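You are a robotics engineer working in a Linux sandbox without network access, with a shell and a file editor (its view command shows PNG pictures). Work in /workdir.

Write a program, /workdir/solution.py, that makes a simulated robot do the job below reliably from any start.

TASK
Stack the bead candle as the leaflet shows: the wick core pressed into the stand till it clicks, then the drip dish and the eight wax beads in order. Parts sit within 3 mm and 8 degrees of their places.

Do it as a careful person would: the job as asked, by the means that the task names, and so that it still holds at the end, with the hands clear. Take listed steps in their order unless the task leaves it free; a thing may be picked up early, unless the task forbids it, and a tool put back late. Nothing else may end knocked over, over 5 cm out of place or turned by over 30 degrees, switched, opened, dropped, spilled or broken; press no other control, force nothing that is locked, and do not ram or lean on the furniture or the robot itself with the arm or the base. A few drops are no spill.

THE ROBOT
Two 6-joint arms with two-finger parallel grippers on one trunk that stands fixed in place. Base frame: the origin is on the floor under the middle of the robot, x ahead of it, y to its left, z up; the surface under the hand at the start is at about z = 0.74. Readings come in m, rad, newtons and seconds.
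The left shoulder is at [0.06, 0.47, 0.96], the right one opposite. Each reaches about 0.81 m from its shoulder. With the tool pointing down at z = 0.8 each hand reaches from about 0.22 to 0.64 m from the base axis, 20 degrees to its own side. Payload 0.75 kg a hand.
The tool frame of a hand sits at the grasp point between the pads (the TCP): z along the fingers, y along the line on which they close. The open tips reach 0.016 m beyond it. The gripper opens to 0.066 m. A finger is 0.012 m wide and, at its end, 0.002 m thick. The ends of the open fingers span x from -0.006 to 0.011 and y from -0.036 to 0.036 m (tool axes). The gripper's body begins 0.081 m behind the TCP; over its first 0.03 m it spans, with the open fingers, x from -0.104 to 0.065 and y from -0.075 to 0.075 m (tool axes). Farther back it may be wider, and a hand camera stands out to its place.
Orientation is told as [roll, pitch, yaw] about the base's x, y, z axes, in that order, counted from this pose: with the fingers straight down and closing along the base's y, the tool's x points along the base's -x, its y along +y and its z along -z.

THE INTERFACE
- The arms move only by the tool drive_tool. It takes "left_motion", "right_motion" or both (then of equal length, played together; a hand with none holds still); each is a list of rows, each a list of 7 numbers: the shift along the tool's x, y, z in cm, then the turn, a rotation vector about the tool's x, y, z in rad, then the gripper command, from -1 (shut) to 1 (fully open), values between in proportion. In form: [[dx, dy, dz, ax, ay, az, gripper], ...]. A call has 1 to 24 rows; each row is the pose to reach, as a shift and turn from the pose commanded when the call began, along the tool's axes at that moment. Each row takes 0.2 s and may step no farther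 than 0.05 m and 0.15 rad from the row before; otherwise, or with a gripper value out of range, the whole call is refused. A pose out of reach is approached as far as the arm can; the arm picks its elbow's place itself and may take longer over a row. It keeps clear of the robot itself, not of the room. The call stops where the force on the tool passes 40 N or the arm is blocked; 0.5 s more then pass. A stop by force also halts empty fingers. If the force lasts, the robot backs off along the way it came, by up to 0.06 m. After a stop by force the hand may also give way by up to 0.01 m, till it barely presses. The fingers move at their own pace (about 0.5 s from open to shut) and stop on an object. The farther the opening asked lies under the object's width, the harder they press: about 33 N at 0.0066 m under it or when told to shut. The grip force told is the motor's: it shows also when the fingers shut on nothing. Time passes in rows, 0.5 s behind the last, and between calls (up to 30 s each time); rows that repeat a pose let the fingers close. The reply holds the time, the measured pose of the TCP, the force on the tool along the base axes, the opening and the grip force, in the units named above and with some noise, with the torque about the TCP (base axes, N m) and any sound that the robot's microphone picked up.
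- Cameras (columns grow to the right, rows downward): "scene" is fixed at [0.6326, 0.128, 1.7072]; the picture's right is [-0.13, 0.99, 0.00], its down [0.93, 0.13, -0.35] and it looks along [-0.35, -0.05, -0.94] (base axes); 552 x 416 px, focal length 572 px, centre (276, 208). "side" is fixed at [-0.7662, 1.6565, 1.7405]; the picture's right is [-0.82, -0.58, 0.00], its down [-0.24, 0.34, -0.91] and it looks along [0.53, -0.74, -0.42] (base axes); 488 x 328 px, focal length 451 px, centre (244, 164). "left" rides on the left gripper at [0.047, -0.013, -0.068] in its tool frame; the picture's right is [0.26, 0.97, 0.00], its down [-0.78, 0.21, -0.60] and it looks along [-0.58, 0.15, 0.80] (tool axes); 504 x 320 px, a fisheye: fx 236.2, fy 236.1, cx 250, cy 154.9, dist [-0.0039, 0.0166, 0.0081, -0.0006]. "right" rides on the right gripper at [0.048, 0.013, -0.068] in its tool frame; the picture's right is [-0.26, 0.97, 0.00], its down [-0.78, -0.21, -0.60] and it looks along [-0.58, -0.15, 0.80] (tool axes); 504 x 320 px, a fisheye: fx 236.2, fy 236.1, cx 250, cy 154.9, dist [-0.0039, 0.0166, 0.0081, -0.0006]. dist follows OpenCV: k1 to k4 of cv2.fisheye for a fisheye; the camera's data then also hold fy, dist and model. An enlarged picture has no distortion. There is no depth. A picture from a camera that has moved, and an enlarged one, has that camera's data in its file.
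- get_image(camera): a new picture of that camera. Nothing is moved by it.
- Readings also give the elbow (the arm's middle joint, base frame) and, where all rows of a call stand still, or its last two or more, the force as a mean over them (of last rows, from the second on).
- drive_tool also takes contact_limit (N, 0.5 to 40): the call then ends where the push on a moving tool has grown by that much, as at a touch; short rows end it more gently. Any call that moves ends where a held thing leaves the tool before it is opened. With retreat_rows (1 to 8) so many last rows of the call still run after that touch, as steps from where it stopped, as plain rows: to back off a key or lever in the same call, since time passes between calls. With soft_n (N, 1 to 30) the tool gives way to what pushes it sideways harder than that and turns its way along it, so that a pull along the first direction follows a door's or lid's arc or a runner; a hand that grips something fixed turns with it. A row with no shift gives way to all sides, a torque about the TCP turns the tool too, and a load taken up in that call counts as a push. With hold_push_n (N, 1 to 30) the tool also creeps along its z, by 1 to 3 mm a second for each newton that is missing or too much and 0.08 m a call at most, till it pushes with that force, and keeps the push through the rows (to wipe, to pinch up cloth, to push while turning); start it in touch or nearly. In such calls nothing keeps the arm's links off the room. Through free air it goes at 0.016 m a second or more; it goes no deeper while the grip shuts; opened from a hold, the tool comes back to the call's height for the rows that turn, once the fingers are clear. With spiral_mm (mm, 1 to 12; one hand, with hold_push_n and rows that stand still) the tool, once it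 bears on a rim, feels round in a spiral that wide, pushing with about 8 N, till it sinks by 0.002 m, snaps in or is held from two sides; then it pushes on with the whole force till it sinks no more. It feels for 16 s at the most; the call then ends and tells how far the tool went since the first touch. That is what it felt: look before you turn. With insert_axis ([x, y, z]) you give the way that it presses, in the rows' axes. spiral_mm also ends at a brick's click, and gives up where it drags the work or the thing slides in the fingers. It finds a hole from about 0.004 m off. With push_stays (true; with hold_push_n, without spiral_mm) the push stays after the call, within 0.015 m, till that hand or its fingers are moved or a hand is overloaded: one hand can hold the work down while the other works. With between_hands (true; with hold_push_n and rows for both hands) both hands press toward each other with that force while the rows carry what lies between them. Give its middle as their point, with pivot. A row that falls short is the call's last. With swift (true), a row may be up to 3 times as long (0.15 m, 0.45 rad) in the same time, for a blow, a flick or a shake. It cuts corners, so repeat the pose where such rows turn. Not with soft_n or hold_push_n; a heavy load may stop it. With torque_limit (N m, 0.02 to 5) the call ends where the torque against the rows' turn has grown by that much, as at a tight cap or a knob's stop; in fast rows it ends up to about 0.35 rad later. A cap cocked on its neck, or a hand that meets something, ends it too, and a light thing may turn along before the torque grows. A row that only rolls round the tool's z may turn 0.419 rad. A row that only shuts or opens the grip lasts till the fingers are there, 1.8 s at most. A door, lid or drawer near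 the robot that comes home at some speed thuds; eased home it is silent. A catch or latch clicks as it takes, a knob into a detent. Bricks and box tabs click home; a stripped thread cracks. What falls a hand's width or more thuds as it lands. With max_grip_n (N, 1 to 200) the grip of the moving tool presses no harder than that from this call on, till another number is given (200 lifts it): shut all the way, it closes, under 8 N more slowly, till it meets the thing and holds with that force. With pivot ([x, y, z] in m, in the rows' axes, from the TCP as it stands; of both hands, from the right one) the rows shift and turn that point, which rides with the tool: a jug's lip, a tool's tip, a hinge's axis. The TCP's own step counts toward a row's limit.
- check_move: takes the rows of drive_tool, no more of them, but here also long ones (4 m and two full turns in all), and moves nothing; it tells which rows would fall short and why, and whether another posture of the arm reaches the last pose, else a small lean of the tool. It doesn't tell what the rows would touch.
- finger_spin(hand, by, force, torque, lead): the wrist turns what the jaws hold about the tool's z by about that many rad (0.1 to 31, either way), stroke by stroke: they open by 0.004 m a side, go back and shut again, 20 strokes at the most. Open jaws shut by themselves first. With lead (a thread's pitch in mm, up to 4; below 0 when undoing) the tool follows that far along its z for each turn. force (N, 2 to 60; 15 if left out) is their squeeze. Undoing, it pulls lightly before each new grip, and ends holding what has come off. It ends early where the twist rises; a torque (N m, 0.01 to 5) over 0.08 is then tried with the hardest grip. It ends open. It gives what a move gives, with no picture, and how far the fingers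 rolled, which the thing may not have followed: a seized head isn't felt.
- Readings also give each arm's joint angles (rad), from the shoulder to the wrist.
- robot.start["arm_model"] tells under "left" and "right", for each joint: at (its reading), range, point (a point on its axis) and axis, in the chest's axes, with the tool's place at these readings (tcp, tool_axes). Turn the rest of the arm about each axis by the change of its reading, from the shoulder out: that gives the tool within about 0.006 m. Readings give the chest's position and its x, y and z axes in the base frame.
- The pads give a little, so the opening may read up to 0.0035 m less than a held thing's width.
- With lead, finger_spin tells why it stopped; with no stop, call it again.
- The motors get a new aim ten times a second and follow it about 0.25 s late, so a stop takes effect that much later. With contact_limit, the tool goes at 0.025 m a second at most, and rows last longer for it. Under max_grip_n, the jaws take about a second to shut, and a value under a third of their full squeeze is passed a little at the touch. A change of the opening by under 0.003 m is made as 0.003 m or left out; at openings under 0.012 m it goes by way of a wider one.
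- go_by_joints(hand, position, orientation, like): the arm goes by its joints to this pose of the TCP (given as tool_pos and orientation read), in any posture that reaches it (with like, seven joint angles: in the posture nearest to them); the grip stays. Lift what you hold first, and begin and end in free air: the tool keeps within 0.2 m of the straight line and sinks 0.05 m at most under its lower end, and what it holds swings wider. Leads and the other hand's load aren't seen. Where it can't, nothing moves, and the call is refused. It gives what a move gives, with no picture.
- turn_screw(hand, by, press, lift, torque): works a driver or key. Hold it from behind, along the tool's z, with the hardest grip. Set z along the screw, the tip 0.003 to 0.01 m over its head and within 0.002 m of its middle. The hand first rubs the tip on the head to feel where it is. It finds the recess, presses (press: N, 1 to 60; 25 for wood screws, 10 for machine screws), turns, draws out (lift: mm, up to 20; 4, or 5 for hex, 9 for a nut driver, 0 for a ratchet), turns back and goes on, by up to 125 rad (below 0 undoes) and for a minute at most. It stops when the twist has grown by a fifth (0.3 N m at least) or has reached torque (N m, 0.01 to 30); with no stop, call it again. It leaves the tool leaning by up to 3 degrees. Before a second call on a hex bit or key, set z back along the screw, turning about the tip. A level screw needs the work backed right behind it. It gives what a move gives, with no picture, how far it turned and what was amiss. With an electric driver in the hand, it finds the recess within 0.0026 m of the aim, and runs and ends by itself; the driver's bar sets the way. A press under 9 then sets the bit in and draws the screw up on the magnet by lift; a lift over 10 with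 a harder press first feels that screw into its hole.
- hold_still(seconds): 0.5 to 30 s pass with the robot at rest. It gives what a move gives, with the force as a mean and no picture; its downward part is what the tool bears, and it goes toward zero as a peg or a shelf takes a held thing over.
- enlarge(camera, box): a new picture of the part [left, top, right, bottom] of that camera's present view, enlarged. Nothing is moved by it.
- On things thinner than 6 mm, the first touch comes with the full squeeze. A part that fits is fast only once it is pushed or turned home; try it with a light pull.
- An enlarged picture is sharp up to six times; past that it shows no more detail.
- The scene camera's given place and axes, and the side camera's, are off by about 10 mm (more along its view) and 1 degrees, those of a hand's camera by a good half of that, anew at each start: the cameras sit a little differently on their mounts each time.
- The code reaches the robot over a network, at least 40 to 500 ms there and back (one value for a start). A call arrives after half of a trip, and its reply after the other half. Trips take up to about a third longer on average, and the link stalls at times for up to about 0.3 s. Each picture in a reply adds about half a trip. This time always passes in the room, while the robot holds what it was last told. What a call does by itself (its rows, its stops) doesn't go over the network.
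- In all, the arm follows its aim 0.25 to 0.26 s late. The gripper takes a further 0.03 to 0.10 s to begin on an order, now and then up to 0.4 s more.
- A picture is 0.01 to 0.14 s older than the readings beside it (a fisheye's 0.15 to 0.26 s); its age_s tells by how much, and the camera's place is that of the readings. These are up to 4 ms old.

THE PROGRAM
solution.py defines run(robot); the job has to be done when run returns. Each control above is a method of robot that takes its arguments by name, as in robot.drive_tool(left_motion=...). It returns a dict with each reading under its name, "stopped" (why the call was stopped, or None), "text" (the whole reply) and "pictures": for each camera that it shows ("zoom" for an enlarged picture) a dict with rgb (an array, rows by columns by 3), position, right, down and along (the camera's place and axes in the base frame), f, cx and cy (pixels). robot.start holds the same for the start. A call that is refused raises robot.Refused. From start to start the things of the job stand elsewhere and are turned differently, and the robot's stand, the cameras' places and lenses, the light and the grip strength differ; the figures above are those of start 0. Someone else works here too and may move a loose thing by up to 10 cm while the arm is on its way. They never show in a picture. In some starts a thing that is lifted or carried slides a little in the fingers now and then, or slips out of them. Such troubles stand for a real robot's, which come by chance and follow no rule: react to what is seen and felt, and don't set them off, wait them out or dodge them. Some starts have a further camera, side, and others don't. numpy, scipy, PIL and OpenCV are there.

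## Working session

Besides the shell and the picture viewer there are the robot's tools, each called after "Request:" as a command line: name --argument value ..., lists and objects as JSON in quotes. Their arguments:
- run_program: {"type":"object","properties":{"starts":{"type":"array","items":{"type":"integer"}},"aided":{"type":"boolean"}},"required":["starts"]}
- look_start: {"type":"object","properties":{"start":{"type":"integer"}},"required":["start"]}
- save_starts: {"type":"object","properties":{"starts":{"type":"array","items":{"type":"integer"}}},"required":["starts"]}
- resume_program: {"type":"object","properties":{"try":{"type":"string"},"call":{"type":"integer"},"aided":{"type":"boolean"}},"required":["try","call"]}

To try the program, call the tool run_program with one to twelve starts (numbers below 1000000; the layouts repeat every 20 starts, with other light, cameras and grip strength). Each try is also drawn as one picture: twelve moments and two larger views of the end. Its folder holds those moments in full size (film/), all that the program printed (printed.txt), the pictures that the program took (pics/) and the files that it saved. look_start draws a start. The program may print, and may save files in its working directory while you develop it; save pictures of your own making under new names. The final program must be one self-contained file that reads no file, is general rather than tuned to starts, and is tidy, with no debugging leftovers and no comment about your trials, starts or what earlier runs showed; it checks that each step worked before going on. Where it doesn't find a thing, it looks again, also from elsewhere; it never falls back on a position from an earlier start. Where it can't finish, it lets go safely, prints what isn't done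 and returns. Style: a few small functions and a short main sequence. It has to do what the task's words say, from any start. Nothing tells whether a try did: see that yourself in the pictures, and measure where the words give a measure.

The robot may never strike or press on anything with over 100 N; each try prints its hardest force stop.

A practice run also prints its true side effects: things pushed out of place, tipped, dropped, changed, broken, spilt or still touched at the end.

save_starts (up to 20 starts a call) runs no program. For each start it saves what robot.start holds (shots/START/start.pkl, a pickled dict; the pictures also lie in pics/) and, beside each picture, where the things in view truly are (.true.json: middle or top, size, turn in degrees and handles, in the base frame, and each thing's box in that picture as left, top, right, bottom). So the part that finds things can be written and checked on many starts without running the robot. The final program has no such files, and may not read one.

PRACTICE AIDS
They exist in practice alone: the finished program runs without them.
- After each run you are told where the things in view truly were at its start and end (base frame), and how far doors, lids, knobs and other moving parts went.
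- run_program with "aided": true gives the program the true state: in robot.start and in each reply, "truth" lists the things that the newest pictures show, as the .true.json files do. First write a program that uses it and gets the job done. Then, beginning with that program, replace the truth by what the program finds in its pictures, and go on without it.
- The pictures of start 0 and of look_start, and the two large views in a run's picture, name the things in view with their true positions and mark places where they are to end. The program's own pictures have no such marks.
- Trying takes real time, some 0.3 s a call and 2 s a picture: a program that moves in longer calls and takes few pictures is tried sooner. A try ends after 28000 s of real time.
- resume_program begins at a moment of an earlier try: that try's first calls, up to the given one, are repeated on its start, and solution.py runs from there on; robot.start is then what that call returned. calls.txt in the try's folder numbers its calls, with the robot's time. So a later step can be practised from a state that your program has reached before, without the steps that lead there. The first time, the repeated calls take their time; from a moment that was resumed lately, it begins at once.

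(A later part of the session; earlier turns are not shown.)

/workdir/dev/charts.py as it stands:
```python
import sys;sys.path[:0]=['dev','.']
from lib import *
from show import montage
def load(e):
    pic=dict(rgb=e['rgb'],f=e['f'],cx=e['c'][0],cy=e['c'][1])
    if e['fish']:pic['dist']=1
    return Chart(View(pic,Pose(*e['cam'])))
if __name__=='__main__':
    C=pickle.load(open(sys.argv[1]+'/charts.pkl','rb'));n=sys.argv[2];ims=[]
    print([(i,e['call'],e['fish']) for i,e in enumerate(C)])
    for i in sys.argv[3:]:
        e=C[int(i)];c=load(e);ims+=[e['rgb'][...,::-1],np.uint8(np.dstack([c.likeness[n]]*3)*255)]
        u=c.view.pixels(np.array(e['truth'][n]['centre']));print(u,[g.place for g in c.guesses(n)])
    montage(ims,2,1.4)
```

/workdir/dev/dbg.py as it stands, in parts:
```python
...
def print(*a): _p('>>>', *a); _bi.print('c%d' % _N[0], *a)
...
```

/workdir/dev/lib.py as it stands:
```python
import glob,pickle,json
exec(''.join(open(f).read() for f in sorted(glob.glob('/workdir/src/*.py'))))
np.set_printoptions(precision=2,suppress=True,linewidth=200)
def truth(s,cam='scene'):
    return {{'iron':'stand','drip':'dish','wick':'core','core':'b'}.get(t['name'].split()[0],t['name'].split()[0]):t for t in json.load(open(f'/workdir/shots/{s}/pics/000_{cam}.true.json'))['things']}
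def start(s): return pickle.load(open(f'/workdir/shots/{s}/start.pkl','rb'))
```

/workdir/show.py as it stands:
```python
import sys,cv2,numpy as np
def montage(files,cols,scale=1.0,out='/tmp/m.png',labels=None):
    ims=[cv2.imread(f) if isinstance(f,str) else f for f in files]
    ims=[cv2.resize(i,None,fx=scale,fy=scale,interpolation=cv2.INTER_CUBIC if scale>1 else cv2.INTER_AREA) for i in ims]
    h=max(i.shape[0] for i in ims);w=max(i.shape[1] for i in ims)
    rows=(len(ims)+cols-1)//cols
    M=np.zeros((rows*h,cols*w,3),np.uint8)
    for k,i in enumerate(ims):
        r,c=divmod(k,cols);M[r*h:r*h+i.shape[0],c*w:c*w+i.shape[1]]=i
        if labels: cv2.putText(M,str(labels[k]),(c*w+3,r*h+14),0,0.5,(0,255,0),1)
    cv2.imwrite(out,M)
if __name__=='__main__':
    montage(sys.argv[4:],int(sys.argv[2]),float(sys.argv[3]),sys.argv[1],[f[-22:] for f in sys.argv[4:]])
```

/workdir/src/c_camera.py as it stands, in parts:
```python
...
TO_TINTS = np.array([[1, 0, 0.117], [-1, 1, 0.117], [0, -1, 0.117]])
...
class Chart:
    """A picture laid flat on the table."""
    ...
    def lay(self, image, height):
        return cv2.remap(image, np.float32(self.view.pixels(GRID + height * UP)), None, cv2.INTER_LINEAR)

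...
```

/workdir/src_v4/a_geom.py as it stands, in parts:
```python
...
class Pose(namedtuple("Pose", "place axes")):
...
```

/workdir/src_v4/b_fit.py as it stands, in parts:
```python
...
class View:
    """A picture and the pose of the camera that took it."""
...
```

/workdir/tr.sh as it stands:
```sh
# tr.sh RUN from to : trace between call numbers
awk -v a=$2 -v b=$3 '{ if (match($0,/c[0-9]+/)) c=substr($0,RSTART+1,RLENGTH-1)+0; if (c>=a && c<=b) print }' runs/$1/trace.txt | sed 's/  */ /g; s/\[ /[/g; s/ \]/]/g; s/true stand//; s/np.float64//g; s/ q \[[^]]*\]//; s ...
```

Request:
run_program --starts '[64,80,81,82,83,85,86,87,88,89,90,91]' --aided true

```text
start 64: the program ran to its end; ended at 906 s after 875 calls; force stops 0; side effects: none; picture: runs/019_start64/film.png
truly, at the start (base frame, m): iron candle stand middle [0.349, 0.123, 0.757], turned -84.0 degrees; drip dish middle [0.326, -0.076, 0.754], turned -31.0 degrees; fluted wax bead middle [0.444, 0.25, 0.757], turned 39.0 degrees; flat wax bead middle [0.332, 0.246, 0.754], turned 178.0 degrees; round wax bead middle [0.297, -0.2, 0.755], turned -123.0 degrees; six-sided wax bead middle [0.36, 0.373, 0.756], turned -99.0 degrees; drum wax bead middle [0.463, -0.007, 0.756], turned 124.0 degrees; flower wax bead middle [0.4, 0.456, 0.754], turned -143.0 degrees; cone wax bead middle [0.309, 0.023, 0.758], turned 162.0 degrees; small wax bead middle [0.37, 0.311, 0.755], turned -64.0 degrees; wick core middle [0.44, -0.16, 0.825], turned 90.0 degrees; core board middle [0.395, -0.085, 0.755], turned -90.0 degrees; bead board middle [0.395, 0.355, 0.744], turned -90.0 degrees; bead candle leaflet middle [0.637, 0.163, 0.873], turned -83.0 degrees
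truly, at the end (base frame, m): iron candle stand middle [0.349, 0.125, 0.757], turned -85.0 degrees; drip dish middle [0.349, 0.125, 0.779], turned -25.0 degrees; fluted wax bead middle [0.349, 0.125, 0.785], turned 24.0 degrees; flat wax bead middle [0.349, 0.125, 0.798], turned 171.0 degrees; round wax bead middle [0.349, 0.125, 0.814], turned 94.0 degrees; six-sided wax bead middle [0.349, 0.125, 0.832], turned -134.0 degrees; drum wax bead middle [0.349, 0.125, 0.846], turned 140.0 degrees; flower wax bead middle [0.349, 0.125, 0.858], turned 173.0 degrees; cone wax bead middle [0.349, 0.125, 0.872], turned 167.0 degrees; small wax bead middle [0.349, 0.125, 0.887], turned -86.0 degrees; wick core middle [0.349, 0.125, 0.832], turned 115.0 degrees; bead board middle [0.395, 0.355, 0.744], turned -90.0 degrees; teal t-shirt middle [0.573, 0.684, 0.79], its own corners (two of the hem, then the upper outer ends) [[0.673, 0.641, 0.746], [0.64, 0.659, 0.745], [0.67, 0.724, 0.775], [0.67, 0.709, 0.748]], the middle of its top edge [0.515, 0.706, 0.822], 12% lying open
c875 end, 889 s

start 80: the program ran to its end; ended at 881 s after 818 calls; force stops 0; side effects: none; picture: runs/019_start80/film.png
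truly, at the start (base frame, m): iron candle stand middle [0.401, 0.089, 0.757], turned -95.0 degrees; drip dish middle [0.356, -0.075, 0.754], turned 70.0 degrees; fluted wax bead middle [0.411, 0.268, 0.757], turned -165.0 degrees; flat wax bead middle [0.393, 0.428, 0.754], turned -132.0 degrees; round wax bead middle [0.366, -0.228, 0.76], turned -77.0 degrees; six-sided wax bead middle [0.299, 0.415, 0.756], turned 7.0 degrees; drum wax bead middle [0.441, -0.133, 0.756], turned 143.0 degrees; flower wax bead middle [0.312, 0.228, 0.754], turned -28.0 degrees; cone wax bead middle [0.46, -0.013, 0.756], turned 10.0 degrees; small wax bead middle [0.34, 0.317, 0.755], turned 44.0 degrees; wick core middle [0.454, -0.209, 0.825], turned 89.0 degrees; bead board middle [0.379, 0.333, 0.744], turned -85.0 degrees; bead candle leaflet middle [0.646, 0.089, 0.873], turned -87.0 degrees; core board middle [0.411, -0.132, 0.755], turned -91.0 degrees
truly, at the end (base frame, m): iron candle stand middle [0.401, 0.089, 0.757], turned -95.0 degrees; drip dish middle [0.401, 0.089, 0.779], turned 73.0 degrees; fluted wax bead middle [0.401, 0.089, 0.785], turned 173.0 degrees; flat wax bead middle [0.401, 0.089, 0.798], turned -178.0 degrees; round wax bead middle [0.401, 0.089, 0.814], turned -61.0 degrees; six-sided wax bead middle [0.401, 0.089, 0.832], turned -32.0 degrees; drum wax bead middle [0.401, 0.09, 0.846], turned 161.0 degrees; flower wax bead middle [0.401, 0.089, 0.858], turned -39.0 degrees; cone wax bead middle [0.402, 0.09, 0.872], turned -11.0 degrees; small wax bead middle [0.401, 0.09, 0.887], turned 18.0 degrees; wick core middle [0.401, 0.089, 0.832], turned 117.0 degrees; bead board middle [0.379, 0.333, 0.744], turned -85.0 degrees; teal t-shirt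 middle [0.573, 0.634, 0.79], its own corners (two of the hem, then the upper outer ends) [[0.673, 0.591, 0.746], [0.64, 0.609, 0.745], [0.67, 0.674, 0.775], [0.67, 0.659, 0.748]], the middle of its top edge [0.515, 0.656, 0.822], 12% lying open
c818 end, 858 s

start 81: the program ran to its end; ended at 1135 s after 914 calls; force stops 0; side effects: none; picture: runs/019_start81/film.png
truly, at the start (base frame, m): iron candle stand middle [0.495, 0.105, 0.757], turned 82.0 degrees; drip dish middle [0.428, -0.056, 0.754], turned 92.0 degrees; fluted wax bead middle [0.365, 0.196, 0.756], turned -4.0 degrees; flat wax bead middle [0.471, 0.41, 0.754], turned -69.0 degrees; round wax bead middle [0.522, -0.257, 0.755], turned 166.0 degrees; six-sided wax bead middle [0.395, 0.385, 0.756], turned 161.0 degrees; drum wax bead middle [0.364, -0.157, 0.756], turned -1.0 degrees; flower wax bead middle [0.483, 0.278, 0.754], turned 141.0 degrees; cone wax bead middle [0.351, -0.012, 0.755], turned -38.0 degrees; small wax bead middle [0.41, 0.319, 0.755], turned 34.0 degrees; wick core middle [0.485, -0.206, 0.825], turned 93.0 degrees; core board middle [0.436, -0.133, 0.755], turned -87.0 degrees; bead board middle [0.461, 0.303, 0.744], turned -91.0 degrees; bead candle leaflet middle [0.693, 0.06, 0.873], turned -83.0 degrees
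truly, at the end (base frame, m): iron candle stand middle [0.496, 0.105, 0.757], turned 82.0 degrees; drip dish middle [0.496, 0.106, 0.779], turned 109.0 degrees; fluted wax bead middle [0.496, 0.105, 0.785], turned -58.0 degrees; flat wax bead middle [0.496, 0.105, 0.798], turned -118.0 degrees; round wax bead middle [0.495, 0.105, 0.814], turned 155.0 degrees; six-sided wax bead middle [0.495, 0.105, 0.832], turned 171.0 degrees; drum wax bead middle [0.495, 0.105, 0.846], turned 27.0 degrees; flower wax bead middle [0.495, 0.105, 0.858], turned 123.0 degrees; cone wax bead middle [0.496, 0.105, 0.872], turned -4.0 degrees; small wax bead middle [0.495, 0.106, 0.887], turned 14.0 degrees; wick core middle [0.496, 0.105, 0.832], turned 111.0 degrees; bead board middle [0.461, 0.303, 0.744], turned -91.0 degrees
c298 Trouble: stopped in row 6 (left hand): the held thing left the tool; the commanded pose is now the measured one
c914 end, 1011 s

start 82: the program ran to its end; ended at 1119 s after 920 calls; force stops 0; side effects: none; picture: runs/019_start82/film.png
truly, at the start (base frame, m): iron candle stand middle [0.461, 0.034, 0.757], turned -5.0 degrees; drip dish middle [0.361, -0.094, 0.754], turned 179.0 degrees; fluted wax bead middle [0.495, 0.199, 0.757], turned -112.0 degrees; flat wax bead middle [0.461, 0.378, 0.754], turned 173.0 degrees; round wax bead middle [0.398, -0.299, 0.76], turned 89.0 degrees; six-sided wax bead middle [0.371, 0.344, 0.756], turned 20.0 degrees; drum wax bead middle [0.473, -0.193, 0.756], turned -134.0 degrees; flower wax bead middle [0.384, 0.238, 0.754], turned -28.0 degrees; cone wax bead middle [0.491, -0.122, 0.758], turned 89.0 degrees; small wax bead middle [0.415, 0.134, 0.752], turned -104.0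 degrees; wick core middle [0.487, -0.269, 0.825], turned 89.0 degrees; core board middle [0.443, -0.193, 0.755], turned -91.0 degrees; bead board middle [0.452, 0.261, 0.744], turned -82.0 degrees
truly, at the end (base frame, m): iron candle stand middle [0.461, 0.034, 0.757], turned -5.0 degrees; drip dish middle [0.461, 0.034, 0.779], turned -177.0 degrees; fluted wax bead middle [0.461, 0.034, 0.785], turned -129.0 degrees; flat wax bead middle [0.461, 0.034, 0.798], turned 134.0 degrees; round wax bead middle [0.461, 0.034, 0.814], turned 111.0 degrees; six-sided wax bead middle [0.461, 0.035, 0.832], turned -16.0 degrees; drum wax bead middle [0.461, 0.035, 0.846], turned -113.0 degrees; flower wax bead middle [0.461, 0.034, 0.858], turned -45.0 degrees; cone wax bead middle [0.461, 0.034, 0.872], turned 105.0 degrees; small wax bead middle [0.461, 0.034, 0.887], turned -63.0 degrees; wick core middle [0.461, 0.034, 0.832], turned 117.0 degrees; bead board middle [0.452, 0.262, 0.744], turned -83.0 degrees; core board middle [0.442, -0.193, 0.755], turned -91.0 degrees; teal t-shirt middle [0.623, 0.584, 0.79], its own corners (two of the hem, then the upper outer ends) [[0.723, 0.541, 0.746], [0.69, 0.559, 0.745], [0.72, 0.624, 0.775], [0.72, 0.609, 0.748]], the middle of its top edge [0.565, 0.606, 0.822], 12% lying open
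c920 end, 1027 s

start 83: the program ran to its end; ended at 1071 s after 891 calls; force stops 0; side effects: none; picture: runs/019_start83/film.png
truly, at the start (base frame, m): iron candle stand middle [0.488, 0.084, 0.757], turned -165.0 degrees; drip dish middle [0.372, -0.122, 0.754], turned 72.0 degrees; fluted wax bead middle [0.49, 0.229, 0.757], turned 90.0 degrees; flat wax bead middle [0.511, 0.343, 0.754], turned 176.0 degrees; round wax bead middle [0.367, -0.248, 0.755], turned -77.0 degrees; six-sided wax bead middle [0.361, 0.411, 0.756], turned -90.0 degrees; drum wax bead middle [0.349, -0.01, 0.756], turned -9.0 degrees; flower wax bead middle [0.372, 0.275, 0.754], turned 112.0 degrees; cone wax bead middle [0.456, -0.093, 0.758], turned -94.0 degrees; small wax bead middle [0.373, 0.204, 0.755], turned -25.0 degrees; wick core middle [0.466, -0.198, 0.825], turned 88.0 degrees; bead board middle [0.445, 0.305, 0.744], turned -90.0 degrees; core board middle [0.423, -0.122, 0.755], turned -92.0 degrees; bead candle leaflet middle [0.688, 0.084, 0.873], turned -91.0 degrees
truly, at the end (base frame, m): iron candle stand middle [0.488, 0.084, 0.757], turned -165.0 degrees; drip dish middle [0.488, 0.084, 0.779], turned 93.0 degrees; fluted wax bead middle [0.488, 0.084, 0.785], turned 77.0 degrees; flat wax bead middle [0.488, 0.084, 0.798], turned 152.0 degrees; round wax bead middle [0.488, 0.084, 0.814], turned 65.0 degrees; six-sided wax bead middle [0.488, 0.085, 0.832], turned -126.0 degrees; drum wax bead middle [0.488, 0.084, 0.846], turned 7.0 degrees; flower wax bead middle [0.488, 0.084, 0.858], turned 100.0 degrees; cone wax bead middle [0.488, 0.084, 0.872], turned -82.0 degrees; small wax bead middle [0.488, 0.084, 0.887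], turned -26.0 degrees; wick core middle [0.488, 0.084, 0.832], turned 101.0 degrees; bead board middle [0.445, 0.304, 0.744], turned -90.0 degrees
c306 Trouble: the fingers did not get round the flat
c891 end, 1017 s

start 85: the program ran to its end; ended at 1166 s after 841 calls; force stops 0; side effects: none; picture: runs/019_start85/film.png
truly, at the start (base frame, m): iron candle stand middle [0.416, 0.174, 0.757], turned -149.0 degrees; drip dish middle [0.357, -0.009, 0.754], turned -44.0 degrees; fluted wax bead middle [0.45, 0.319, 0.757], turned 85.0 degrees; flat wax bead middle [0.417, 0.522, 0.752], turned 34.0 degrees; round wax bead middle [0.32, -0.189, 0.751], turned 172.0 degrees; six-sided wax bead middle [0.335, 0.526, 0.754], turned -68.0 degrees; drum wax bead middle [0.443, -0.04, 0.756], turned 90.0 degrees; flower wax bead middle [0.34, 0.394, 0.754], turned -154.0 degrees; cone wax bead middle [0.437, 0.053, 0.758], turned -97.0 degrees; small wax bead middle [0.453, 0.372, 0.755], turned 177.0 degrees; wick core middle [0.44, -0.11, 0.825], turned 90.0 degrees; core board middle [0.395, -0.035, 0.755], turned -90.0 degrees; bead board middle [0.412, 0.399, 0.744], turned -95.0 degrees; bead candle leaflet middle [0.642, 0.144, 0.873], turned -94.0 degrees
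truly, at the end (base frame, m): iron candle stand middle [0.416, 0.174, 0.757], turned -149.0 degrees; drip dish middle [0.416, 0.174, 0.779], turned -22.0 degrees; fluted wax bead middle [0.416, 0.174, 0.785], turned 98.0 degrees; flat wax bead middle [0.416, 0.174, 0.798], turned -92.0 degrees; round wax bead middle [0.415, 0.174, 0.814], turned -161.0 degrees; six-sided wax bead middle [0.416, 0.174, 0.832], turned 177.0 degrees; drum wax bead middle [0.416, 0.174, 0.846], turned 103.0 degrees; flower wax bead middle [0.416, 0.174, 0.858], turned -179.0 degrees; cone wax bead middle [0.416, 0.174, 0.872], turned -136.0 degrees; small wax bead middle [0.416, 0.174, 0.887], turned 151.0 degrees; wick core middle [0.416, 0.174, 0.832], turned 104.0 degrees; bead board middle [0.412, 0.399, 0.744], turned -95.0 degrees
c126 Trouble: the left hand lost sight of the dish
c841 end, 990 s

start 86: the program ran to its end; ended at 875 s after 826 calls; force stops 0; side effects: none; picture: runs/019_start86/film.png
truly, at the start (base frame, m): iron candle stand middle [0.479, 0.052, 0.757], turned -78.0 degrees; drip dish middle [0.479, -0.159, 0.754], turned 90.0 degrees; fluted wax bead middle [0.555, 0.231, 0.757], turned 96.0 degrees; flat wax bead middle [0.558, 0.376, 0.752], turned 106.0 degrees; round wax bead middle [0.431, -0.302, 0.76], turned -171.0 degrees; six-sided wax bead middle [0.423, 0.268, 0.756], turned 176.0 degrees; drum wax bead middle [0.396, -0.078, 0.756], turned 95.0 degrees; flower wax bead middle [0.4, 0.185, 0.752], turned -3.0 degrees; cone wax bead middle [0.47, -0.077, 0.758], turned 18.0 degrees; small wax bead middle [0.462, 0.161, 0.755], turned -178.0 degrees; wick core middle [0.503, -0.259, 0.825], turned 95.0 degrees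; core board middle [0.452, -0.188, 0.755], turned -85.0 degrees; bead board middle [0.495, 0.255, 0.744], turned -90.0 degrees
truly, at the end (base frame, m): iron candle stand middle [0.479, 0.051, 0.757], turned -78.0 degrees; drip dish middle [0.479, 0.052, 0.779], turned 105.0 degrees; fluted wax bead middle [0.479, 0.052, 0.785], turned 75.0 degrees; flat wax bead middle [0.479, 0.052, 0.798], turned -27.0 degrees; round wax bead middle [0.479, 0.051, 0.814], turned -139.0 degrees; six-sided wax bead middle [0.479, 0.051, 0.832], turned 162.0 degrees; drum wax bead middle [0.479, 0.052, 0.846], turned 95.0 degrees; flower wax bead middle [0.479, 0.051, 0.858], turned -48.0 degrees; cone wax bead middle [0.479, 0.051, 0.872], turned 24.0 degrees; small wax bead middle [0.479, 0.052, 0.887], turned 177.0 degrees; wick core middle [0.479, 0.051, 0.832], turned 122.0 degrees; bead board middle [0.495, 0.255, 0.744], turned -90.0 degrees; core board middle [0.452, -0.188, 0.755], turned -85.0 degrees
c826 end, 851 s

start 87: the program ran to its end; ended at 830 s after 821 calls; force stops 0; side effects: none; picture: runs/019_start87/film.png
truly, at the start (base frame, m): iron candle stand middle [0.482, 0.093, 0.757], turned -16.0 degrees; drip dish middle [0.376, -0.032, 0.754], turned 26.0 degrees; fluted wax bead middle [0.47, 0.227, 0.757], turned 88.0 degrees; flat wax bead middle [0.432, 0.422, 0.753], turned 25.0 degrees; round wax bead middle [0.367, -0.164, 0.76], turned 43.0 degrees; six-sided wax bead middle [0.387, 0.351, 0.756], turned 88.0 degrees; drum wax bead middle [0.44, -0.109, 0.756], turned -168.0 degrees; flower wax bead middle [0.351, 0.264, 0.754], turned -33.0 degrees; cone wax bead middle [0.449, -0.046, 0.758], turned 100.0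 degrees; small wax bead middle [0.444, 0.288, 0.755], turned -141.0 degrees; wick core middle [0.471, -0.191, 0.825], turned 100.0 degrees; core board middle [0.414, -0.125, 0.755], turned -80.0 degrees; bead board middle [0.427, 0.304, 0.744], turned -92.0 degrees
truly, at the end (base frame, m): iron candle stand middle [0.482, 0.093, 0.757], turned -16.0 degrees; drip dish middle [0.482, 0.093, 0.779], turned 41.0 degrees; fluted wax bead middle [0.482, 0.093, 0.785], turned 71.0 degrees; flat wax bead middle [0.482, 0.094, 0.798], turned -95.0 degrees; round wax bead middle [0.481, 0.094, 0.814], turned 45.0 degrees; six-sided wax bead middle [0.482, 0.094, 0.832], turned 107.0 degrees; drum wax bead middle [0.481, 0.093, 0.846], turned -161.0 degrees; flower wax bead middle [0.481, 0.093, 0.858], turned -41.0 degrees; cone wax bead middle [0.482, 0.094, 0.872], turned 96.0 degrees; small wax bead middle [0.482, 0.094, 0.887], turned -159.0 degrees; wick core middle [0.482, 0.093, 0.832], turned 118.0 degrees; bead board middle [0.427, 0.304, 0.744], turned -92.0 degrees
c821 end, 833 s

start 88: the program ran to its end; ended at 914 s after 830 calls; force stops 0; side effects: none; picture: runs/019_start88/film.png
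truly, at the start (base frame, m): iron candle stand middle [0.373, 0.016, 0.757], turned -84.0 degrees; drip dish middle [0.345, -0.101, 0.754], turned 98.0 degrees; fluted wax bead middle [0.444, 0.14, 0.757], turned -121.0 degrees; flat wax bead middle [0.415, 0.286, 0.754], turned -161.0 degrees; round wax bead middle [0.303, -0.248, 0.756], turned 104.0 degrees; six-sided wax bead middle [0.298, 0.329, 0.756], turned -129.0 degrees; drum wax bead middle [0.421, -0.124, 0.756], turned 149.0 degrees; flower wax bead middle [0.337, 0.261, 0.754], turned -87.0 degrees; cone wax bead middle [0.481, -0.062, 0.756], turned 95.0 degrees; small wax bead middle [0.367, 0.137, 0.755], turned 11.0 degrees; wick core middle [0.448, -0.258, 0.825], turned 92.0 degrees; core board middle [0.4, -0.185, 0.755], turned -88.0 degrees; bead board middle [0.367, 0.245, 0.744], turned -82.0 degrees; bead candle leaflet middle [0.639, 0.034, 0.873], turned -83.0 degrees
truly, at the end (base frame, m): iron candle stand middle [0.373, 0.016, 0.757], turned -84.0 degrees; drip dish middle [0.345, -0.101, 0.754], turned 98.0 degrees; fluted wax bead middle [0.444, 0.14, 0.757], turned -121.0 degrees; flat wax bead middle [0.415, 0.286, 0.754], turned -161.0 degrees; round wax bead middle [0.303, -0.248, 0.756], turned 104.0 degrees; six-sided wax bead middle [0.298, 0.329, 0.756], turned -129.0 degrees; drum wax bead middle [0.421, -0.124, 0.756], turned 149.0 degrees; flower wax bead middle [0.337, 0.261, 0.754], turned -87.0 degrees; cone wax bead middle [0.481, -0.062, 0.756], turned 95.0 degrees; small wax bead middle [0.367, 0.137, 0.755], turned 11.0 degrees; wick core middle [0.448, -0.258, 0.825], turned 92.0 degrees; bead board middle [0.367, 0.245, 0.744], turned -82.0 degrees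; teal t-shirt middle [0.573, 0.584, 0.79], its own corners (two of the hem, then the upper outer ends) [[0.673, 0.541, 0.746], [0.64, 0.559, 0.745], [0.67, 0.624, 0.775], [0.67, 0.609, 0.748]], the middle of its top edge [0.515, 0.606, 0.822], 12% lying open; core board middle [0.4, -0.185, 0.755], turned -88.0 degrees; washing basket middle [0.57, 0.59, 0.782], turned -90.0 degrees
c99 Trouble: the fallen core is not where it was
c203 Trouble: the fallen core is not where it was
c308 Trouble: the fallen core is not where it was
c414 Trouble: the fallen core is not where it was
c515 Trouble: the fallen core is not where it was
c620 Trouble: the fallen core is not where it was
c726 Trouble: the fallen core is not where it was
c827 Trouble: the fallen core is not where it was
c827 Not done: core, dish, fluted, flat, round, six-sided, drum, flower, cone, small
c830 end, 930 s

start 89: the program ran to its end; ended at 903 s after 844 calls; force stops 0; side effects: none; picture: runs/019_start89/film.png
truly, at the start (base frame, m): iron candle stand middle [0.484, 0.078, 0.757], turned 105.0 degrees; drip dish middle [0.356, -0.132, 0.754], turned -144.0 degrees; fluted wax bead middle [0.465, 0.194, 0.757], turned 176.0 degrees; flat wax bead middle [0.543, 0.192, 0.752], turned 1.0 degrees; round wax bead middle [0.42, -0.286, 0.751], turned -41.0 degrees; six-sided wax bead middle [0.372, 0.356, 0.756], turned -152.0 degrees; drum wax bead middle [0.539, -0.255, 0.747], turned 23.0 degrees; flower wax bead middle [0.4, 0.257, 0.754], turned 90.0 degrees; cone wax bead middle [0.483, -0.062, 0.758], turned -139.0 degrees; small wax bead middle [0.45, 0.285, 0.755], turned -97.0 degrees; wick core middle [0.464, -0.207, 0.825], turned 87.0 degrees; core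 board middle [0.422, -0.13, 0.755], turned -93.0 degrees; bead board middle [0.445, 0.305, 0.744], turned -90.0 degrees; bead candle leaflet middle [0.696, 0.091, 0.873], turned -86.0 degrees
truly, at the end (base frame, m): iron candle stand middle [0.484, 0.078, 0.757], turned 105.0 degrees; drip dish middle [0.483, 0.078, 0.779], turned -140.0 degrees; fluted wax bead middle [0.484, 0.078, 0.785], turned 168.0 degrees; flat wax bead middle [0.484, 0.078, 0.798], turned -27.0 degrees; round wax bead middle [0.484, 0.078, 0.814], turned -13.0 degrees; six-sided wax bead middle [0.483, 0.078, 0.832], turned -132.0 degrees; drum wax bead middle [0.483, 0.079, 0.846], turned 52.0 degrees; flower wax bead middle [0.484, 0.079, 0.858], turned 92.0 degrees; cone wax bead middle [0.483, 0.078, 0.872], turned -130.0 degrees; small wax bead middle [0.484, 0.078, 0.887], turned -112.0 degrees; wick core middle [0.484, 0.078, 0.832], turned 102.0 degrees; bead board middle [0.445, 0.305, 0.744], turned -90.0 degrees
c844 end, 867 s

start 90: the program ran to its end; ended at 1011 s after 821 calls; force stops 0; side effects: none; picture: runs/019_start90/film.png
truly, at the start (base frame, m): iron candle stand middle [0.346, 0.033, 0.757], turned -87.0 degrees; drip dish middle [0.355, -0.14, 0.754], turned 90.0 degrees; fluted wax bead middle [0.43, 0.208, 0.757], turned 13.0 degrees; flat wax bead middle [0.378, 0.372, 0.754], turned 26.0 degrees; round wax bead middle [0.347, -0.274, 0.76], turned 69.0 degrees; six-sided wax bead middle [0.299, 0.335, 0.756], turned 81.0 degrees; drum wax bead middle [0.456, -0.151, 0.756], turned 63.0 degrees; flower wax bead middle [0.33, 0.141, 0.754], turned -6.0 degrees; cone wax bead middle [0.332, -0.06, 0.755], turned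 -3.0 degrees; small wax bead middle [0.494, 0.135, 0.746], turned 5.0 degrees; wick core middle [0.44, -0.26, 0.825], turned 90.0 degrees; core board middle [0.395, -0.185, 0.755], turned -90.0 degrees; bead board middle [0.359, 0.255, 0.744], turned -78.0 degrees; folded teal t-shirt middle [0.629, -0.529, 0.769], turned -89.0 degrees; folded teal t-shirt middle [0.646, -0.524, 0.749], turned -91.0 degrees; bead candle leaflet middle [0.639, 0.051, 0.873], turned -87.0 degrees
truly, at the end (base frame, m): iron candle stand middle [0.346, 0.033, 0.757], turned -87.0 degrees; drip dish middle [0.346, 0.033, 0.779], turned 105.0 degrees; fluted wax bead middle [0.346, 0.033, 0.785], turned -9.0 degrees; flat wax bead middle [0.346, 0.033, 0.798], turned -17.0 degrees; round wax bead middle [0.346, 0.033, 0.814], turned 108.0 degrees; six-sided wax bead middle [0.346, 0.033, 0.832], turned 93.0 degrees; drum wax bead middle [0.346, 0.033, 0.846], turned 86.0 degrees; flower wax bead middle [0.346, 0.033, 0.858], turned -13.0 degrees; cone wax bead middle [0.346, 0.034, 0.872], turned -14.0 degrees; small wax bead middle [0.346, 0.034, 0.887], turned -13.0 degrees; wick core middle [0.346, 0.033, 0.832], turned 123.0 degrees; bead board middle [0.359, 0.259, 0.744], turned -79.0 degrees; teal t-shirt middle [0.573, 0.584, 0.79], its own corners (two of the hem, then the upper outer ends) [[0.673, 0.541, 0.746], [0.64, 0.559, 0.745], [0.67, 0.624, 0.775], [0.67, 0.609, 0.748]], the middle of its top edge [0.515, 0.606, 0.822], 12% lying open; core board middle [0.396, -0.185, 0.755], turned -90.0 degrees; washing basket middle [0.57, 0.59, 0.782], turned -90.0 degrees
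c358 Trouble: the right hand lost sight of the round
c821 end, 945 s

start 91: the program ran to its end; ended at 1114 s after 830 calls; force stops 0; side effects: none; picture: runs/019_start91/film.png
truly, at the start (base frame, m): iron candle stand middle [0.336, 0.102, 0.757], turned -87.0 degrees; drip dish middle [0.305, -0.09, 0.754], turned 90.0 degrees; fluted wax bead middle [0.388, 0.238, 0.757], turned 86.0 degrees; flat wax bead middle [0.315, 0.426, 0.754], turned -101.0 degrees; round wax bead middle [0.379, -0.267, 0.753], turned 16.0 degrees; six-sided wax bead middle [0.284, 0.357, 0.756], turned 94.0 degrees; drum wax bead middle [0.41, -0.135, 0.756], turned -171.0 degrees; flower wax bead middle [0.313, 0.221, 0.754], turned -49.0 degrees; cone wax bead middle [0.273, -0.024, 0.758], turned 169.0 degrees; small wax bead middle [0.41, 0.433, 0.753], turned 159.0 degrees; wick core middle [0.39, -0.21, 0.825], turned 90.0 degrees; core board middle [0.345, -0.135, 0.755], turned -90.0 degrees; bead board middle [0.348, 0.317, 0.744], turned -94.0 degrees; bead candle leaflet middle [0.595, 0.129, 0.873], turned -88.0 degrees
truly, at the end (base frame, m): iron candle stand middle [0.336, 0.102, 0.757], turned -87.0 degrees; drip dish middle [0.336, 0.102, 0.779], turned 101.0 degrees; fluted wax bead middle [0.336, 0.102, 0.785], turned 68.0 degrees; flat wax bead middle [0.336, 0.102, 0.798], turned -177.0 degrees; round wax bead middle [0.336, 0.101, 0.814], turned 4.0 degrees; six-sided wax bead middle [0.336, 0.101, 0.832], turned 156.0 degrees; drum wax bead middle [0.336, 0.101, 0.846], turned -148.0 degrees; flower wax bead middle [0.337, 0.101, 0.858], turned -58.0 degrees; cone wax bead middle [0.336, 0.102, 0.872], turned 144.0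 degrees; small wax bead middle [0.336, 0.102, 0.887], turned 15.0 degrees; wick core middle [0.336, 0.102, 0.832], turned 123.0 degrees; bead board middle [0.348, 0.317, 0.744], turned -94.0 degrees; teal t-shirt middle [0.523, 0.634, 0.79], its own corners (two of the hem, then the upper outer ends) [[0.622, 0.591, 0.746], [0.59, 0.61, 0.745], [0.62, 0.674, 0.775], [0.62, 0.659, 0.748]], the middle of its top edge [0.464, 0.656, 0.822], 12% lying open; folded teal t-shirt middle [0.579, -0.479, 0.769], turned -89.0 degrees; washing basket middle [0.52, 0.64, 0.782], turned -90.0 degrees; folded teal t-shirt middle [0.596, -0.474, 0.749], turned -91.0 degrees
c830 end, 1045 s
```

```bash
cd /workdir && sh tr.sh 019_start88 0 100 | grep -v "^ c[0-9]" | cut -c1-150; cat dev/t11.py; ls shots
```

```text
== survey c0 t0
== overlook stand left c5 t6
 #0 c8 fit Fingers 0.81 at [346.7 99.8 947.9] d [5.9 -2.2 -7.3] ax [-0.7 0.8]
 #1 c10 fit stand 0.19 at [390.6 1.2 751.1] d [-29.4 1.2 11.1] ax [-1. -0.6] | err [17.4 -15. 11.1] tilt 0
 #2 c14 fit stand 0.67 at [358.4 23.8 737.9] d [2.4 -4.3 -2.1] ax [1.3 -0.5] | err [-14.2 7.6 -2.1] tilt 0
== seat_core core c17 t17
== calibrate left c17 t17
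== overlook stand left c17 t17
 #3 c20 fit stand 0.68 at [355.8 19.7 735.6] d [-2.5 -4.1 -4.4] ax [1.4 -0.8] | err [-16.7 3.5 -4.4] tilt 0
 #4 c23 fit STAND 0.67 at [355.9 19.4 735.] d [0.1 -0.3 -0.6] ax [1.3 -0.5]
 #5 c26 fit STAND 0.70 at [377.1 22.1 735.3] d [10.6 6. -2.1] ax [-2.9 -2.2]
 errors [-1.2 0.8 -5.7] offset [20.6 -0.1 -4.7]
== calibrate right c29 t29
== overlook stand right c29 t29
 #6 c32 fit Fingers 0.83 at [294. -82. 962.] d [0.1 3.6 7.9] ax [-0.1 -0.1]
 #7 c34 fit stand 0.72 at [375.1 22.1 741.7] d [16.7 -1.7 1.7] ax [-1.5 -0.8] | err [1.7 5.8 1.6] tilt 0
 #8 c37 fit STAND 0.68 at [375.8 22.4 740.8] d [0.7 0.3 -0.9] ax [-1.7 -1.2]
 #9 c41 fit STAND 0.69 at [365.1 12.2 733.6] d [2.4 -1. -3.6] ax [0.1 0.4]
 errors [1.7 0.8 0.1] offset [7.5 -10.6 -5.3]
== pick core fallen core c44 t45
 #10 c45 fit core 0.22 at [367.7 237.7 844.3] d [-1.1 -41.1 97.3] ax [-1.4 -1.6] | err [-82.2 493.6 95.3] tilt 0
 #11 c46 fit core 0.18 at [386.4 270. 756.9] d [-10.7 17.6 9.9] ax [1.8 2.8] | err [-59.3 531.8 7.8] tilt 0
 #12 c47 fit fallen core 0.33 at [455.5 231.1 696.3] d [23.7 24.1 -53.8] ax [-8.8 56.6] | err [-4.2 564.1 -126.8] tilt 0
 #13 c47 fit fallen core 0.39 at [434.4 172.6 793.5] d [3.8 -34.1 39.8] ax [-8. 56.7] | err [-24.2 505.9 -33.2] tilt 0
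== overlook core left c47 t52
 #14 c50 fit core 0.14 at [451.3 3.9 777.2] d [10.8 4.3 35.] ax [0.1 0.6] | err [3.5 262.7 28.2] tilt 0
 #15 c54 fit core 0.17 at [343.8 55.9 749.7] d [24.9 2. 7.3] ax [-1.7 3.6] | err [-106.4 318.7 0.5] tilt 0
 #16 c56 fit core 0.14 at [338.2 139.9 761.9] d [14.8 20.5 19.7] ax [1.1 1.2] | err [-108.3 399.5 12.9] tilt 0
 #17 c58 fit core 0.12 at [303. 69.2 726.7] d [9.5 -5.7 -15.6] ax [0.8 1.9] | err [-143.9 329.8 -22.3] tilt 0
 #18 c60 fit core 0.10 at [280.9 42.5 781.] d [30.6 20.2 38.7] ax [-0.5 -0.7] | err [-167.8 299.6 32.] tilt 0
== overlook fallen core left c63 t68
 #19 c66 fit fallen core 0.13 at [485.5 -31. 707.2] d [49.1 -34.5 -35.3] ax [3.1 -2.8] | err [41.7 223.4 -42.] tilt 0
 #20 c66 fit fallen core 0.11 at [455.1 0.8 763.3] d [15.7 -0.2 21.1] ax [1. -0.8] | err [8.4 257.6 14.3] tilt 0
 #21 c70 fit fallen core 0.65 at [550.2 49.1 737.1] d [11.7 0.6 -12.2] ax [-6.5 56.9] | err [93.7 382.6 -89.9] tilt 0
 #22 c70 fit fallen core 0.65 at [548.5 70.1 735.9] d [14.4 21.5 -20.1] ax [-3.2 56.8] | err [96.3 403.4 -97.8] tilt 0
== best_grasp fallen core left c73 t81
 -> Grasp(cost=(2.8035431523923124), lean=67, spin=(2.3736477827122884))
== best_grasp fallen core right c73 t82
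 -> Grasp(cost=inf, lean=-90, spin=(-3.07177948351002))
== overlook fallen core left c73 t82
 #23 c76 fit fallen core 0.65 at [578.5 17.4 669.8] d [28. -31.8 -82.] ax [-6.7 56.9] | err [121.7 350.8 -158.1] tilt 0
 #24 c76 fit fallen core 0.66 at [558.5 174.6 667.6] d [27.9 -26.8 -83.4] ax [8.2 -56.7] | err [121.4 357.4 -159.5] tilt 0
 #25 c80 fit fallen core 0.14 at [545.2 187.8 750.9] d [-14.5 -0.5 4.4] ax [-40.5 40.5] | err [43.4 499.5 -73.3] tilt 0
 #26 c80 fit fallen core 0.14 at [545.5 189.3 744.9] d [-9.5 5.5 -1.2] ax [-36.9 43.8] | err [48.5 505.4 -78.9] tilt 0
 #27 c82 fit fallen core 0.11 at [273.6 -299.2 743.4] d [-23.2 -0.7 -5.4] ax [-11.1 56.2] | err [-189.2 33.3 -83.1] tilt 0
 #28 c82 fit fallen core 0.17 at [264. -307.6 745.5] d [-21. -7.6 -2.1] ax [-2.3 57.2] | err [-187.1 26.3 -79.8] tilt 0
 #29 c84 fit fallen core 0.68 at [590.5 -42.7 660.6] d [33.5 8.7 -88.9] ax [-6.9 56.9] | err [133.4 290.7 -166.6] tilt 0
 #30 c84 fit fallen core 0.68 at [572. 110.2 656.2] d [31.5 9.3 -84.1] ax [5.5 -56.8] | err [131.2 292.9 -161.9] tilt 0
 #31 c86 fit fallen core 0.11 at [668.8 240.8 746.2] d [19.4 -4. -2.] ax [-50.8 26.5] | err [153.4 534. -79.7] tilt 0
 #32 c86 fit fallen core 0.11 at [647.9 232.4 770.1] d [-0.6 -10.9 25.7] ax [-50.1 27.7] | err [133.4 527.1 -52.1] tilt 0
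== overlook core left c86 t102
 #33 c89 fit core 0.27 at [558.4 25. 759.7] d [8.4 -24.1 4.] ax [-6. 56.9] | err [102.4 358.5 -69.] tilt 0
 #34 c93 fit core 0.16 at [411.4 127.4 744.2] d [11.7 21.4 2.] ax [0.4 -0.] | err [-36. 385.4 -4.8] tilt 0
 #35 c95 fit core 0.14 at [404.4 62.4 756.4] d [-22.1 -1.9 14.1] ax [-0.8 -0.5] | err [-44.7 319.7 7.4] tilt 0
 #36 c97 fit core 0.24 at [504.4 12.8 763.5] d [4.4 -17.1 21.3] ax [0.1 0.1] | err [56.5 271. 14.5] tilt 0
 #37 c99 fit core 0.20 at [436.3 138.5 779.2] d [21.4 4.1 36.9] ax [-1.7 -0.8] | err [-14. 395.5 30.1] tilt 0
>>> Trouble: the fallen core is not where it was
== survey c99 t114
import sys,os,time;sys.path[:0]=['dev','.']
from charts import *
from collections import Counter
E=pickle.load(open('/tmp/E.pkl','rb'));R={};t0=time.time();bad=[]
for e in E:
    c=load(e)
    for n in list(e['s'])+(['core'] if 'core' in e['truth'] and e['truth']['core']['centre'][2]<.828 else []):
        P=np.array([g.place for g in c.guesses(n)]);d=level_distance(P,np.array(e['truth'][n]['centre'])) if len(P) else [1];i=int(np.argmin(d))
        k=i if d[i]<.025 else 9;R.setdefault((e['fish'],n),Counter())[k]+=1;R[e['fish'],n][-1]+=len(P)
        if k>1 and not e['fish']:bad.append((e['tag'],n,k))
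for k in sorted(R):print(k,sorted(R[k].items()))
print(bad,time.time()-t0)
0
1
10
11
12
13
14
15
16
17
18
19
2
20
21
22
23
24
25
26
27
28
29
3
30
32
33
34
35
36
37
39
4
5
51
58
6
7
8
9
```

```bash
cd /workdir && cat dev/charts.py; ls runs/019_start88/pics | head -5; python3 - <<'EOF'
import sys;sys.path[:0]=['dev','.']
from lib import *
from show import montage
ims=[]
for r in ('019_start88','019_start64','019_start87'):
    c=pickle.load(open(f'runs/{r}/charts.pkl','rb'))[0]
    v=View(dict(rgb=c['rgb'],f=c['f'],cx=c['c'][0],cy=c['c'][1]),Pose(*c['cam']));ch=Chart(v)
    t=np.float32(np.log(v.rgb+8.)@TO_TINTS);print(r,(t-ch.tints)[0,0],np.median(ch.lay(t,0)[50:200,150:500].reshape(-1,3),0),np.median(v.rgb[200:300].reshape(-1,3),0))
    ims.append(c['rgb'][:,:,::-1])
montage(ims,3,1)
EOF
```

```text
import sys;sys.path[:0]=['dev','.']
from lib import *
from show import montage
def load(e):
    pic=dict(rgb=e['rgb'],f=e['f'],cx=e['c'][0],cy=e['c'][1])
    if e['fish']:pic['dist']=1
    return Chart(View(pic,Pose(*e['cam'])))
if __name__=='__main__':
    C=pickle.load(open(sys.argv[1]+'/charts.pkl','rb'));n=sys.argv[2];ims=[]
    print([(i,e['call'],e['fish']) for i,e in enumerate(C)])
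    for i in sys.argv[3:]:
        e=C[int(i)];c=load(e);ims+=[e['rgb'][...,::-1],np.uint8(np.dstack([c.likeness[n]]*3)*255)]
        u=c.view.pixels(np.array(e['truth'][n]['centre']));print(u,[g.place for g in c.guesses(n)])
    montage(ims,2,1.4)
000_left.json
000_left.png
000_right.json
000_right.png
000_scene.json
019_start88 [0.26 0.55 1.74] [-0.09  0.14  1.8 ] [157. 166. 143.]
019_start64 [0.19 0.35 1.87] [0.17 0.32 1.87] [253. 206. 146.]
019_start87 [0.16 0.31 1.8 ] [0.16 0.29 1.8 ] [152. 130.  90.]
```

View /tmp/m.png

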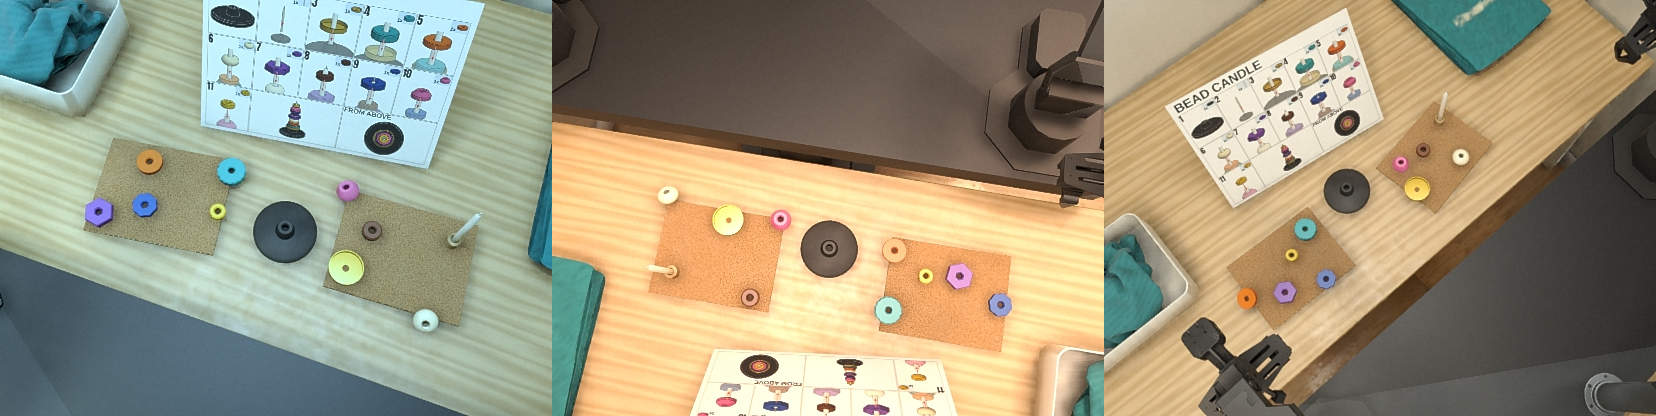

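Request:
save_starts --starts '[100,101,102,103,104,105,106,107,108,109,110,111,112,113,114,115,116,117,118,119]'

```text
shots/100: start.pkl, pics/000_scene.true.json, pics/000_right.true.json, pics/000_left.true.json, pics/000_side.true.json
shots/101: start.pkl, pics/000_scene.true.json, pics/000_right.true.json, pics/000_left.true.json, pics/000_side.true.json
shots/102: start.pkl, pics/000_scene.true.json, pics/000_right.true.json, pics/000_left.true.json, pics/000_side.true.json
shots/103: start.pkl, pics/000_scene.true.json, pics/000_right.true.json, pics/000_left.true.json, pics/000_side.true.json
shots/104: start.pkl, pics/000_scene.true.json, pics/000_right.true.json, pics/000_left.true.json, pics/000_side.true.json
shots/105: start.pkl, pics/000_scene.true.json, pics/000_right.true.json, pics/000_left.true.json, pics/000_side.true.json
shots/106: start.pkl, pics/000_scene.true.json, pics/000_right.true.json, pics/000_left.true.json, pics/000_side.true.json
shots/107: start.pkl, pics/000_scene.true.json, pics/000_right.true.json, pics/000_left.true.json, pics/000_side.true.json
shots/108: start.pkl, pics/000_scene.true.json, pics/000_right.true.json, pics/000_left.true.json, pics/000_side.true.json
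shots/109: start.pkl, pics/000_scene.true.json, pics/000_right.true.json, pics/000_left.true.json, pics/000_side.true.json
shots/110: start.pkl, pics/000_scene.true.json, pics/000_right.true.json, pics/000_left.true.json, pics/000_side.true.json
shots/111: start.pkl, pics/000_scene.true.json, pics/000_right.true.json, pics/000_left.true.json, pics/000_side.true.json
shots/112: start.pkl, pics/000_scene.true.json, pics/000_right.true.json, pics/000_left.true.json, pics/000_side.true.json
shots/113: start.pkl, pics/000_scene.true.json, pics/000_right.true.json, pics/000_left.true.json, pics/000_side.true.json
shots/114: start.pkl, pics/000_scene.true.json, pics/000_right.true.json, pics/000_left.true.json, pics/000_side.true.json
shots/115: start.pkl, pics/000_scene.true.json, pics/000_right.true.json, pics/000_left.true.json, pics/000_side.true.json
shots/116: start.pkl, pics/000_scene.true.json, pics/000_right.true.json, pics/000_left.true.json, pics/000_side.true.json
shots/117: start.pkl, pics/000_scene.true.json, pics/000_right.true.json, pics/000_left.true.json, pics/000_side.true.json
shots/118: start.pkl, pics/000_scene.true.json, pics/000_right.true.json, pics/000_left.true.json, pics/000_side.true.json
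shots/119: start.pkl, pics/000_scene.true.json, pics/000_right.true.json, pics/000_left.true.json, pics/000_side.true.json
```

Request:
save_starts --starts '[120,121,122,123,124,125,126,127,128,129,130,131,132,133,134,135,136,137,138,139]'

```text
shots/120: start.pkl, pics/000_scene.true.json, pics/000_right.true.json, pics/000_left.true.json, pics/000_side.true.json
shots/121: start.pkl, pics/000_scene.true.json, pics/000_right.true.json, pics/000_left.true.json, pics/000_side.true.json
shots/122: start.pkl, pics/000_scene.true.json, pics/000_right.true.json, pics/000_left.true.json, pics/000_side.true.json
shots/123: start.pkl, pics/000_scene.true.json, pics/000_right.true.json, pics/000_left.true.json, pics/000_side.true.json
shots/124: start.pkl, pics/000_scene.true.json, pics/000_right.true.json, pics/000_left.true.json, pics/000_side.true.json
shots/125: start.pkl, pics/000_scene.true.json, pics/000_right.true.json, pics/000_left.true.json, pics/000_side.true.json
shots/126: start.pkl, pics/000_scene.true.json, pics/000_right.true.json, pics/000_left.true.json, pics/000_side.true.json
shots/127: start.pkl, pics/000_scene.true.json, pics/000_right.true.json, pics/000_left.true.json, pics/000_side.true.json
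shots/128: start.pkl, pics/000_scene.true.json, pics/000_right.true.json, pics/000_left.true.json, pics/000_side.true.json
shots/129: start.pkl, pics/000_scene.true.json, pics/000_right.true.json, pics/000_left.true.json, pics/000_side.true.json
shots/130: start.pkl, pics/000_scene.true.json, pics/000_right.true.json, pics/000_left.true.json, pics/000_side.true.json
shots/131: start.pkl, pics/000_scene.true.json, pics/000_right.true.json, pics/000_left.true.json, pics/000_side.true.json
shots/132: start.pkl, pics/000_scene.true.json, pics/000_right.true.json, pics/000_left.true.json, pics/000_side.true.json
shots/133: start.pkl, pics/000_scene.true.json, pics/000_right.true.json, pics/000_left.true.json, pics/000_side.true.json
shots/134: start.pkl, pics/000_scene.true.json, pics/000_right.true.json, pics/000_left.true.json, pics/000_side.true.json
shots/135: start.pkl, pics/000_scene.true.json, pics/000_right.true.json, pics/000_left.true.json, pics/000_side.true.json
shots/136: start.pkl, pics/000_scene.true.json, pics/000_right.true.json, pics/000_left.true.json, pics/000_side.true.json
shots/137: start.pkl, pics/000_scene.true.json, pics/000_right.true.json, pics/000_left.true.json, pics/000_side.true.json
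shots/138: start.pkl, pics/000_scene.true.json, pics/000_right.true.json, pics/000_left.true.json, pics/000_side.true.json
shots/139: start.pkl, pics/000_scene.true.json, pics/000_right.true.json, pics/000_left.true.json, pics/000_side.true.json
```

Request:
save_starts --starts '[140,141,142,143,144,145,146,147,148,149,150,151,152,153,154,155,156,157,158,159]'

```text
shots/140: start.pkl, pics/000_scene.true.json, pics/000_right.true.json, pics/000_left.true.json, pics/000_side.true.json
shots/141: start.pkl, pics/000_scene.true.json, pics/000_right.true.json, pics/000_left.true.json, pics/000_side.true.json
shots/142: start.pkl, pics/000_scene.true.json, pics/000_right.true.json, pics/000_left.true.json, pics/000_side.true.json
shots/143: start.pkl, pics/000_scene.true.json, pics/000_right.true.json, pics/000_left.true.json, pics/000_side.true.json
shots/144: start.pkl, pics/000_scene.true.json, pics/000_right.true.json, pics/000_left.true.json, pics/000_side.true.json
shots/145: start.pkl, pics/000_scene.true.json, pics/000_right.true.json, pics/000_left.true.json, pics/000_side.true.json
shots/146: start.pkl, pics/000_scene.true.json, pics/000_right.true.json, pics/000_left.true.json, pics/000_side.true.json
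shots/147: start.pkl, pics/000_scene.true.json, pics/000_right.true.json, pics/000_left.true.json, pics/000_side.true.json
shots/148: start.pkl, pics/000_scene.true.json, pics/000_right.true.json, pics/000_left.true.json, pics/000_side.true.json
shots/149: start.pkl, pics/000_scene.true.json, pics/000_right.true.json, pics/000_left.true.json, pics/000_side.true.json
shots/150: start.pkl, pics/000_scene.true.json, pics/000_right.true.json, pics/000_left.true.json, pics/000_side.true.json
shots/151: start.pkl, pics/000_scene.true.json, pics/000_right.true.json, pics/000_left.true.json, pics/000_side.true.json
shots/152: start.pkl, pics/000_scene.true.json, pics/000_right.true.json, pics/000_left.true.json, pics/000_side.true.json
shots/153: start.pkl, pics/000_scene.true.json, pics/000_right.true.json, pics/000_left.true.json, pics/000_side.true.json
shots/154: start.pkl, pics/000_scene.true.json, pics/000_right.true.json, pics/000_left.true.json, pics/000_side.true.json
shots/155: start.pkl, pics/000_scene.true.json, pics/000_right.true.json, pics/000_left.true.json, pics/000_side.true.json
shots/156: start.pkl, pics/000_scene.true.json, pics/000_right.true.json, pics/000_left.true.json, pics/000_side.true.json
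shots/157: start.pkl, pics/000_scene.true.json, pics/000_right.true.json, pics/000_left.true.json, pics/000_side.true.json
shots/158: start.pkl, pics/000_scene.true.json, pics/000_right.true.json, pics/000_left.true.json, pics/000_side.true.json
shots/159: start.pkl, pics/000_scene.true.json, pics/000_right.true.json, pics/000_left.true.json, pics/000_side.true.json
```

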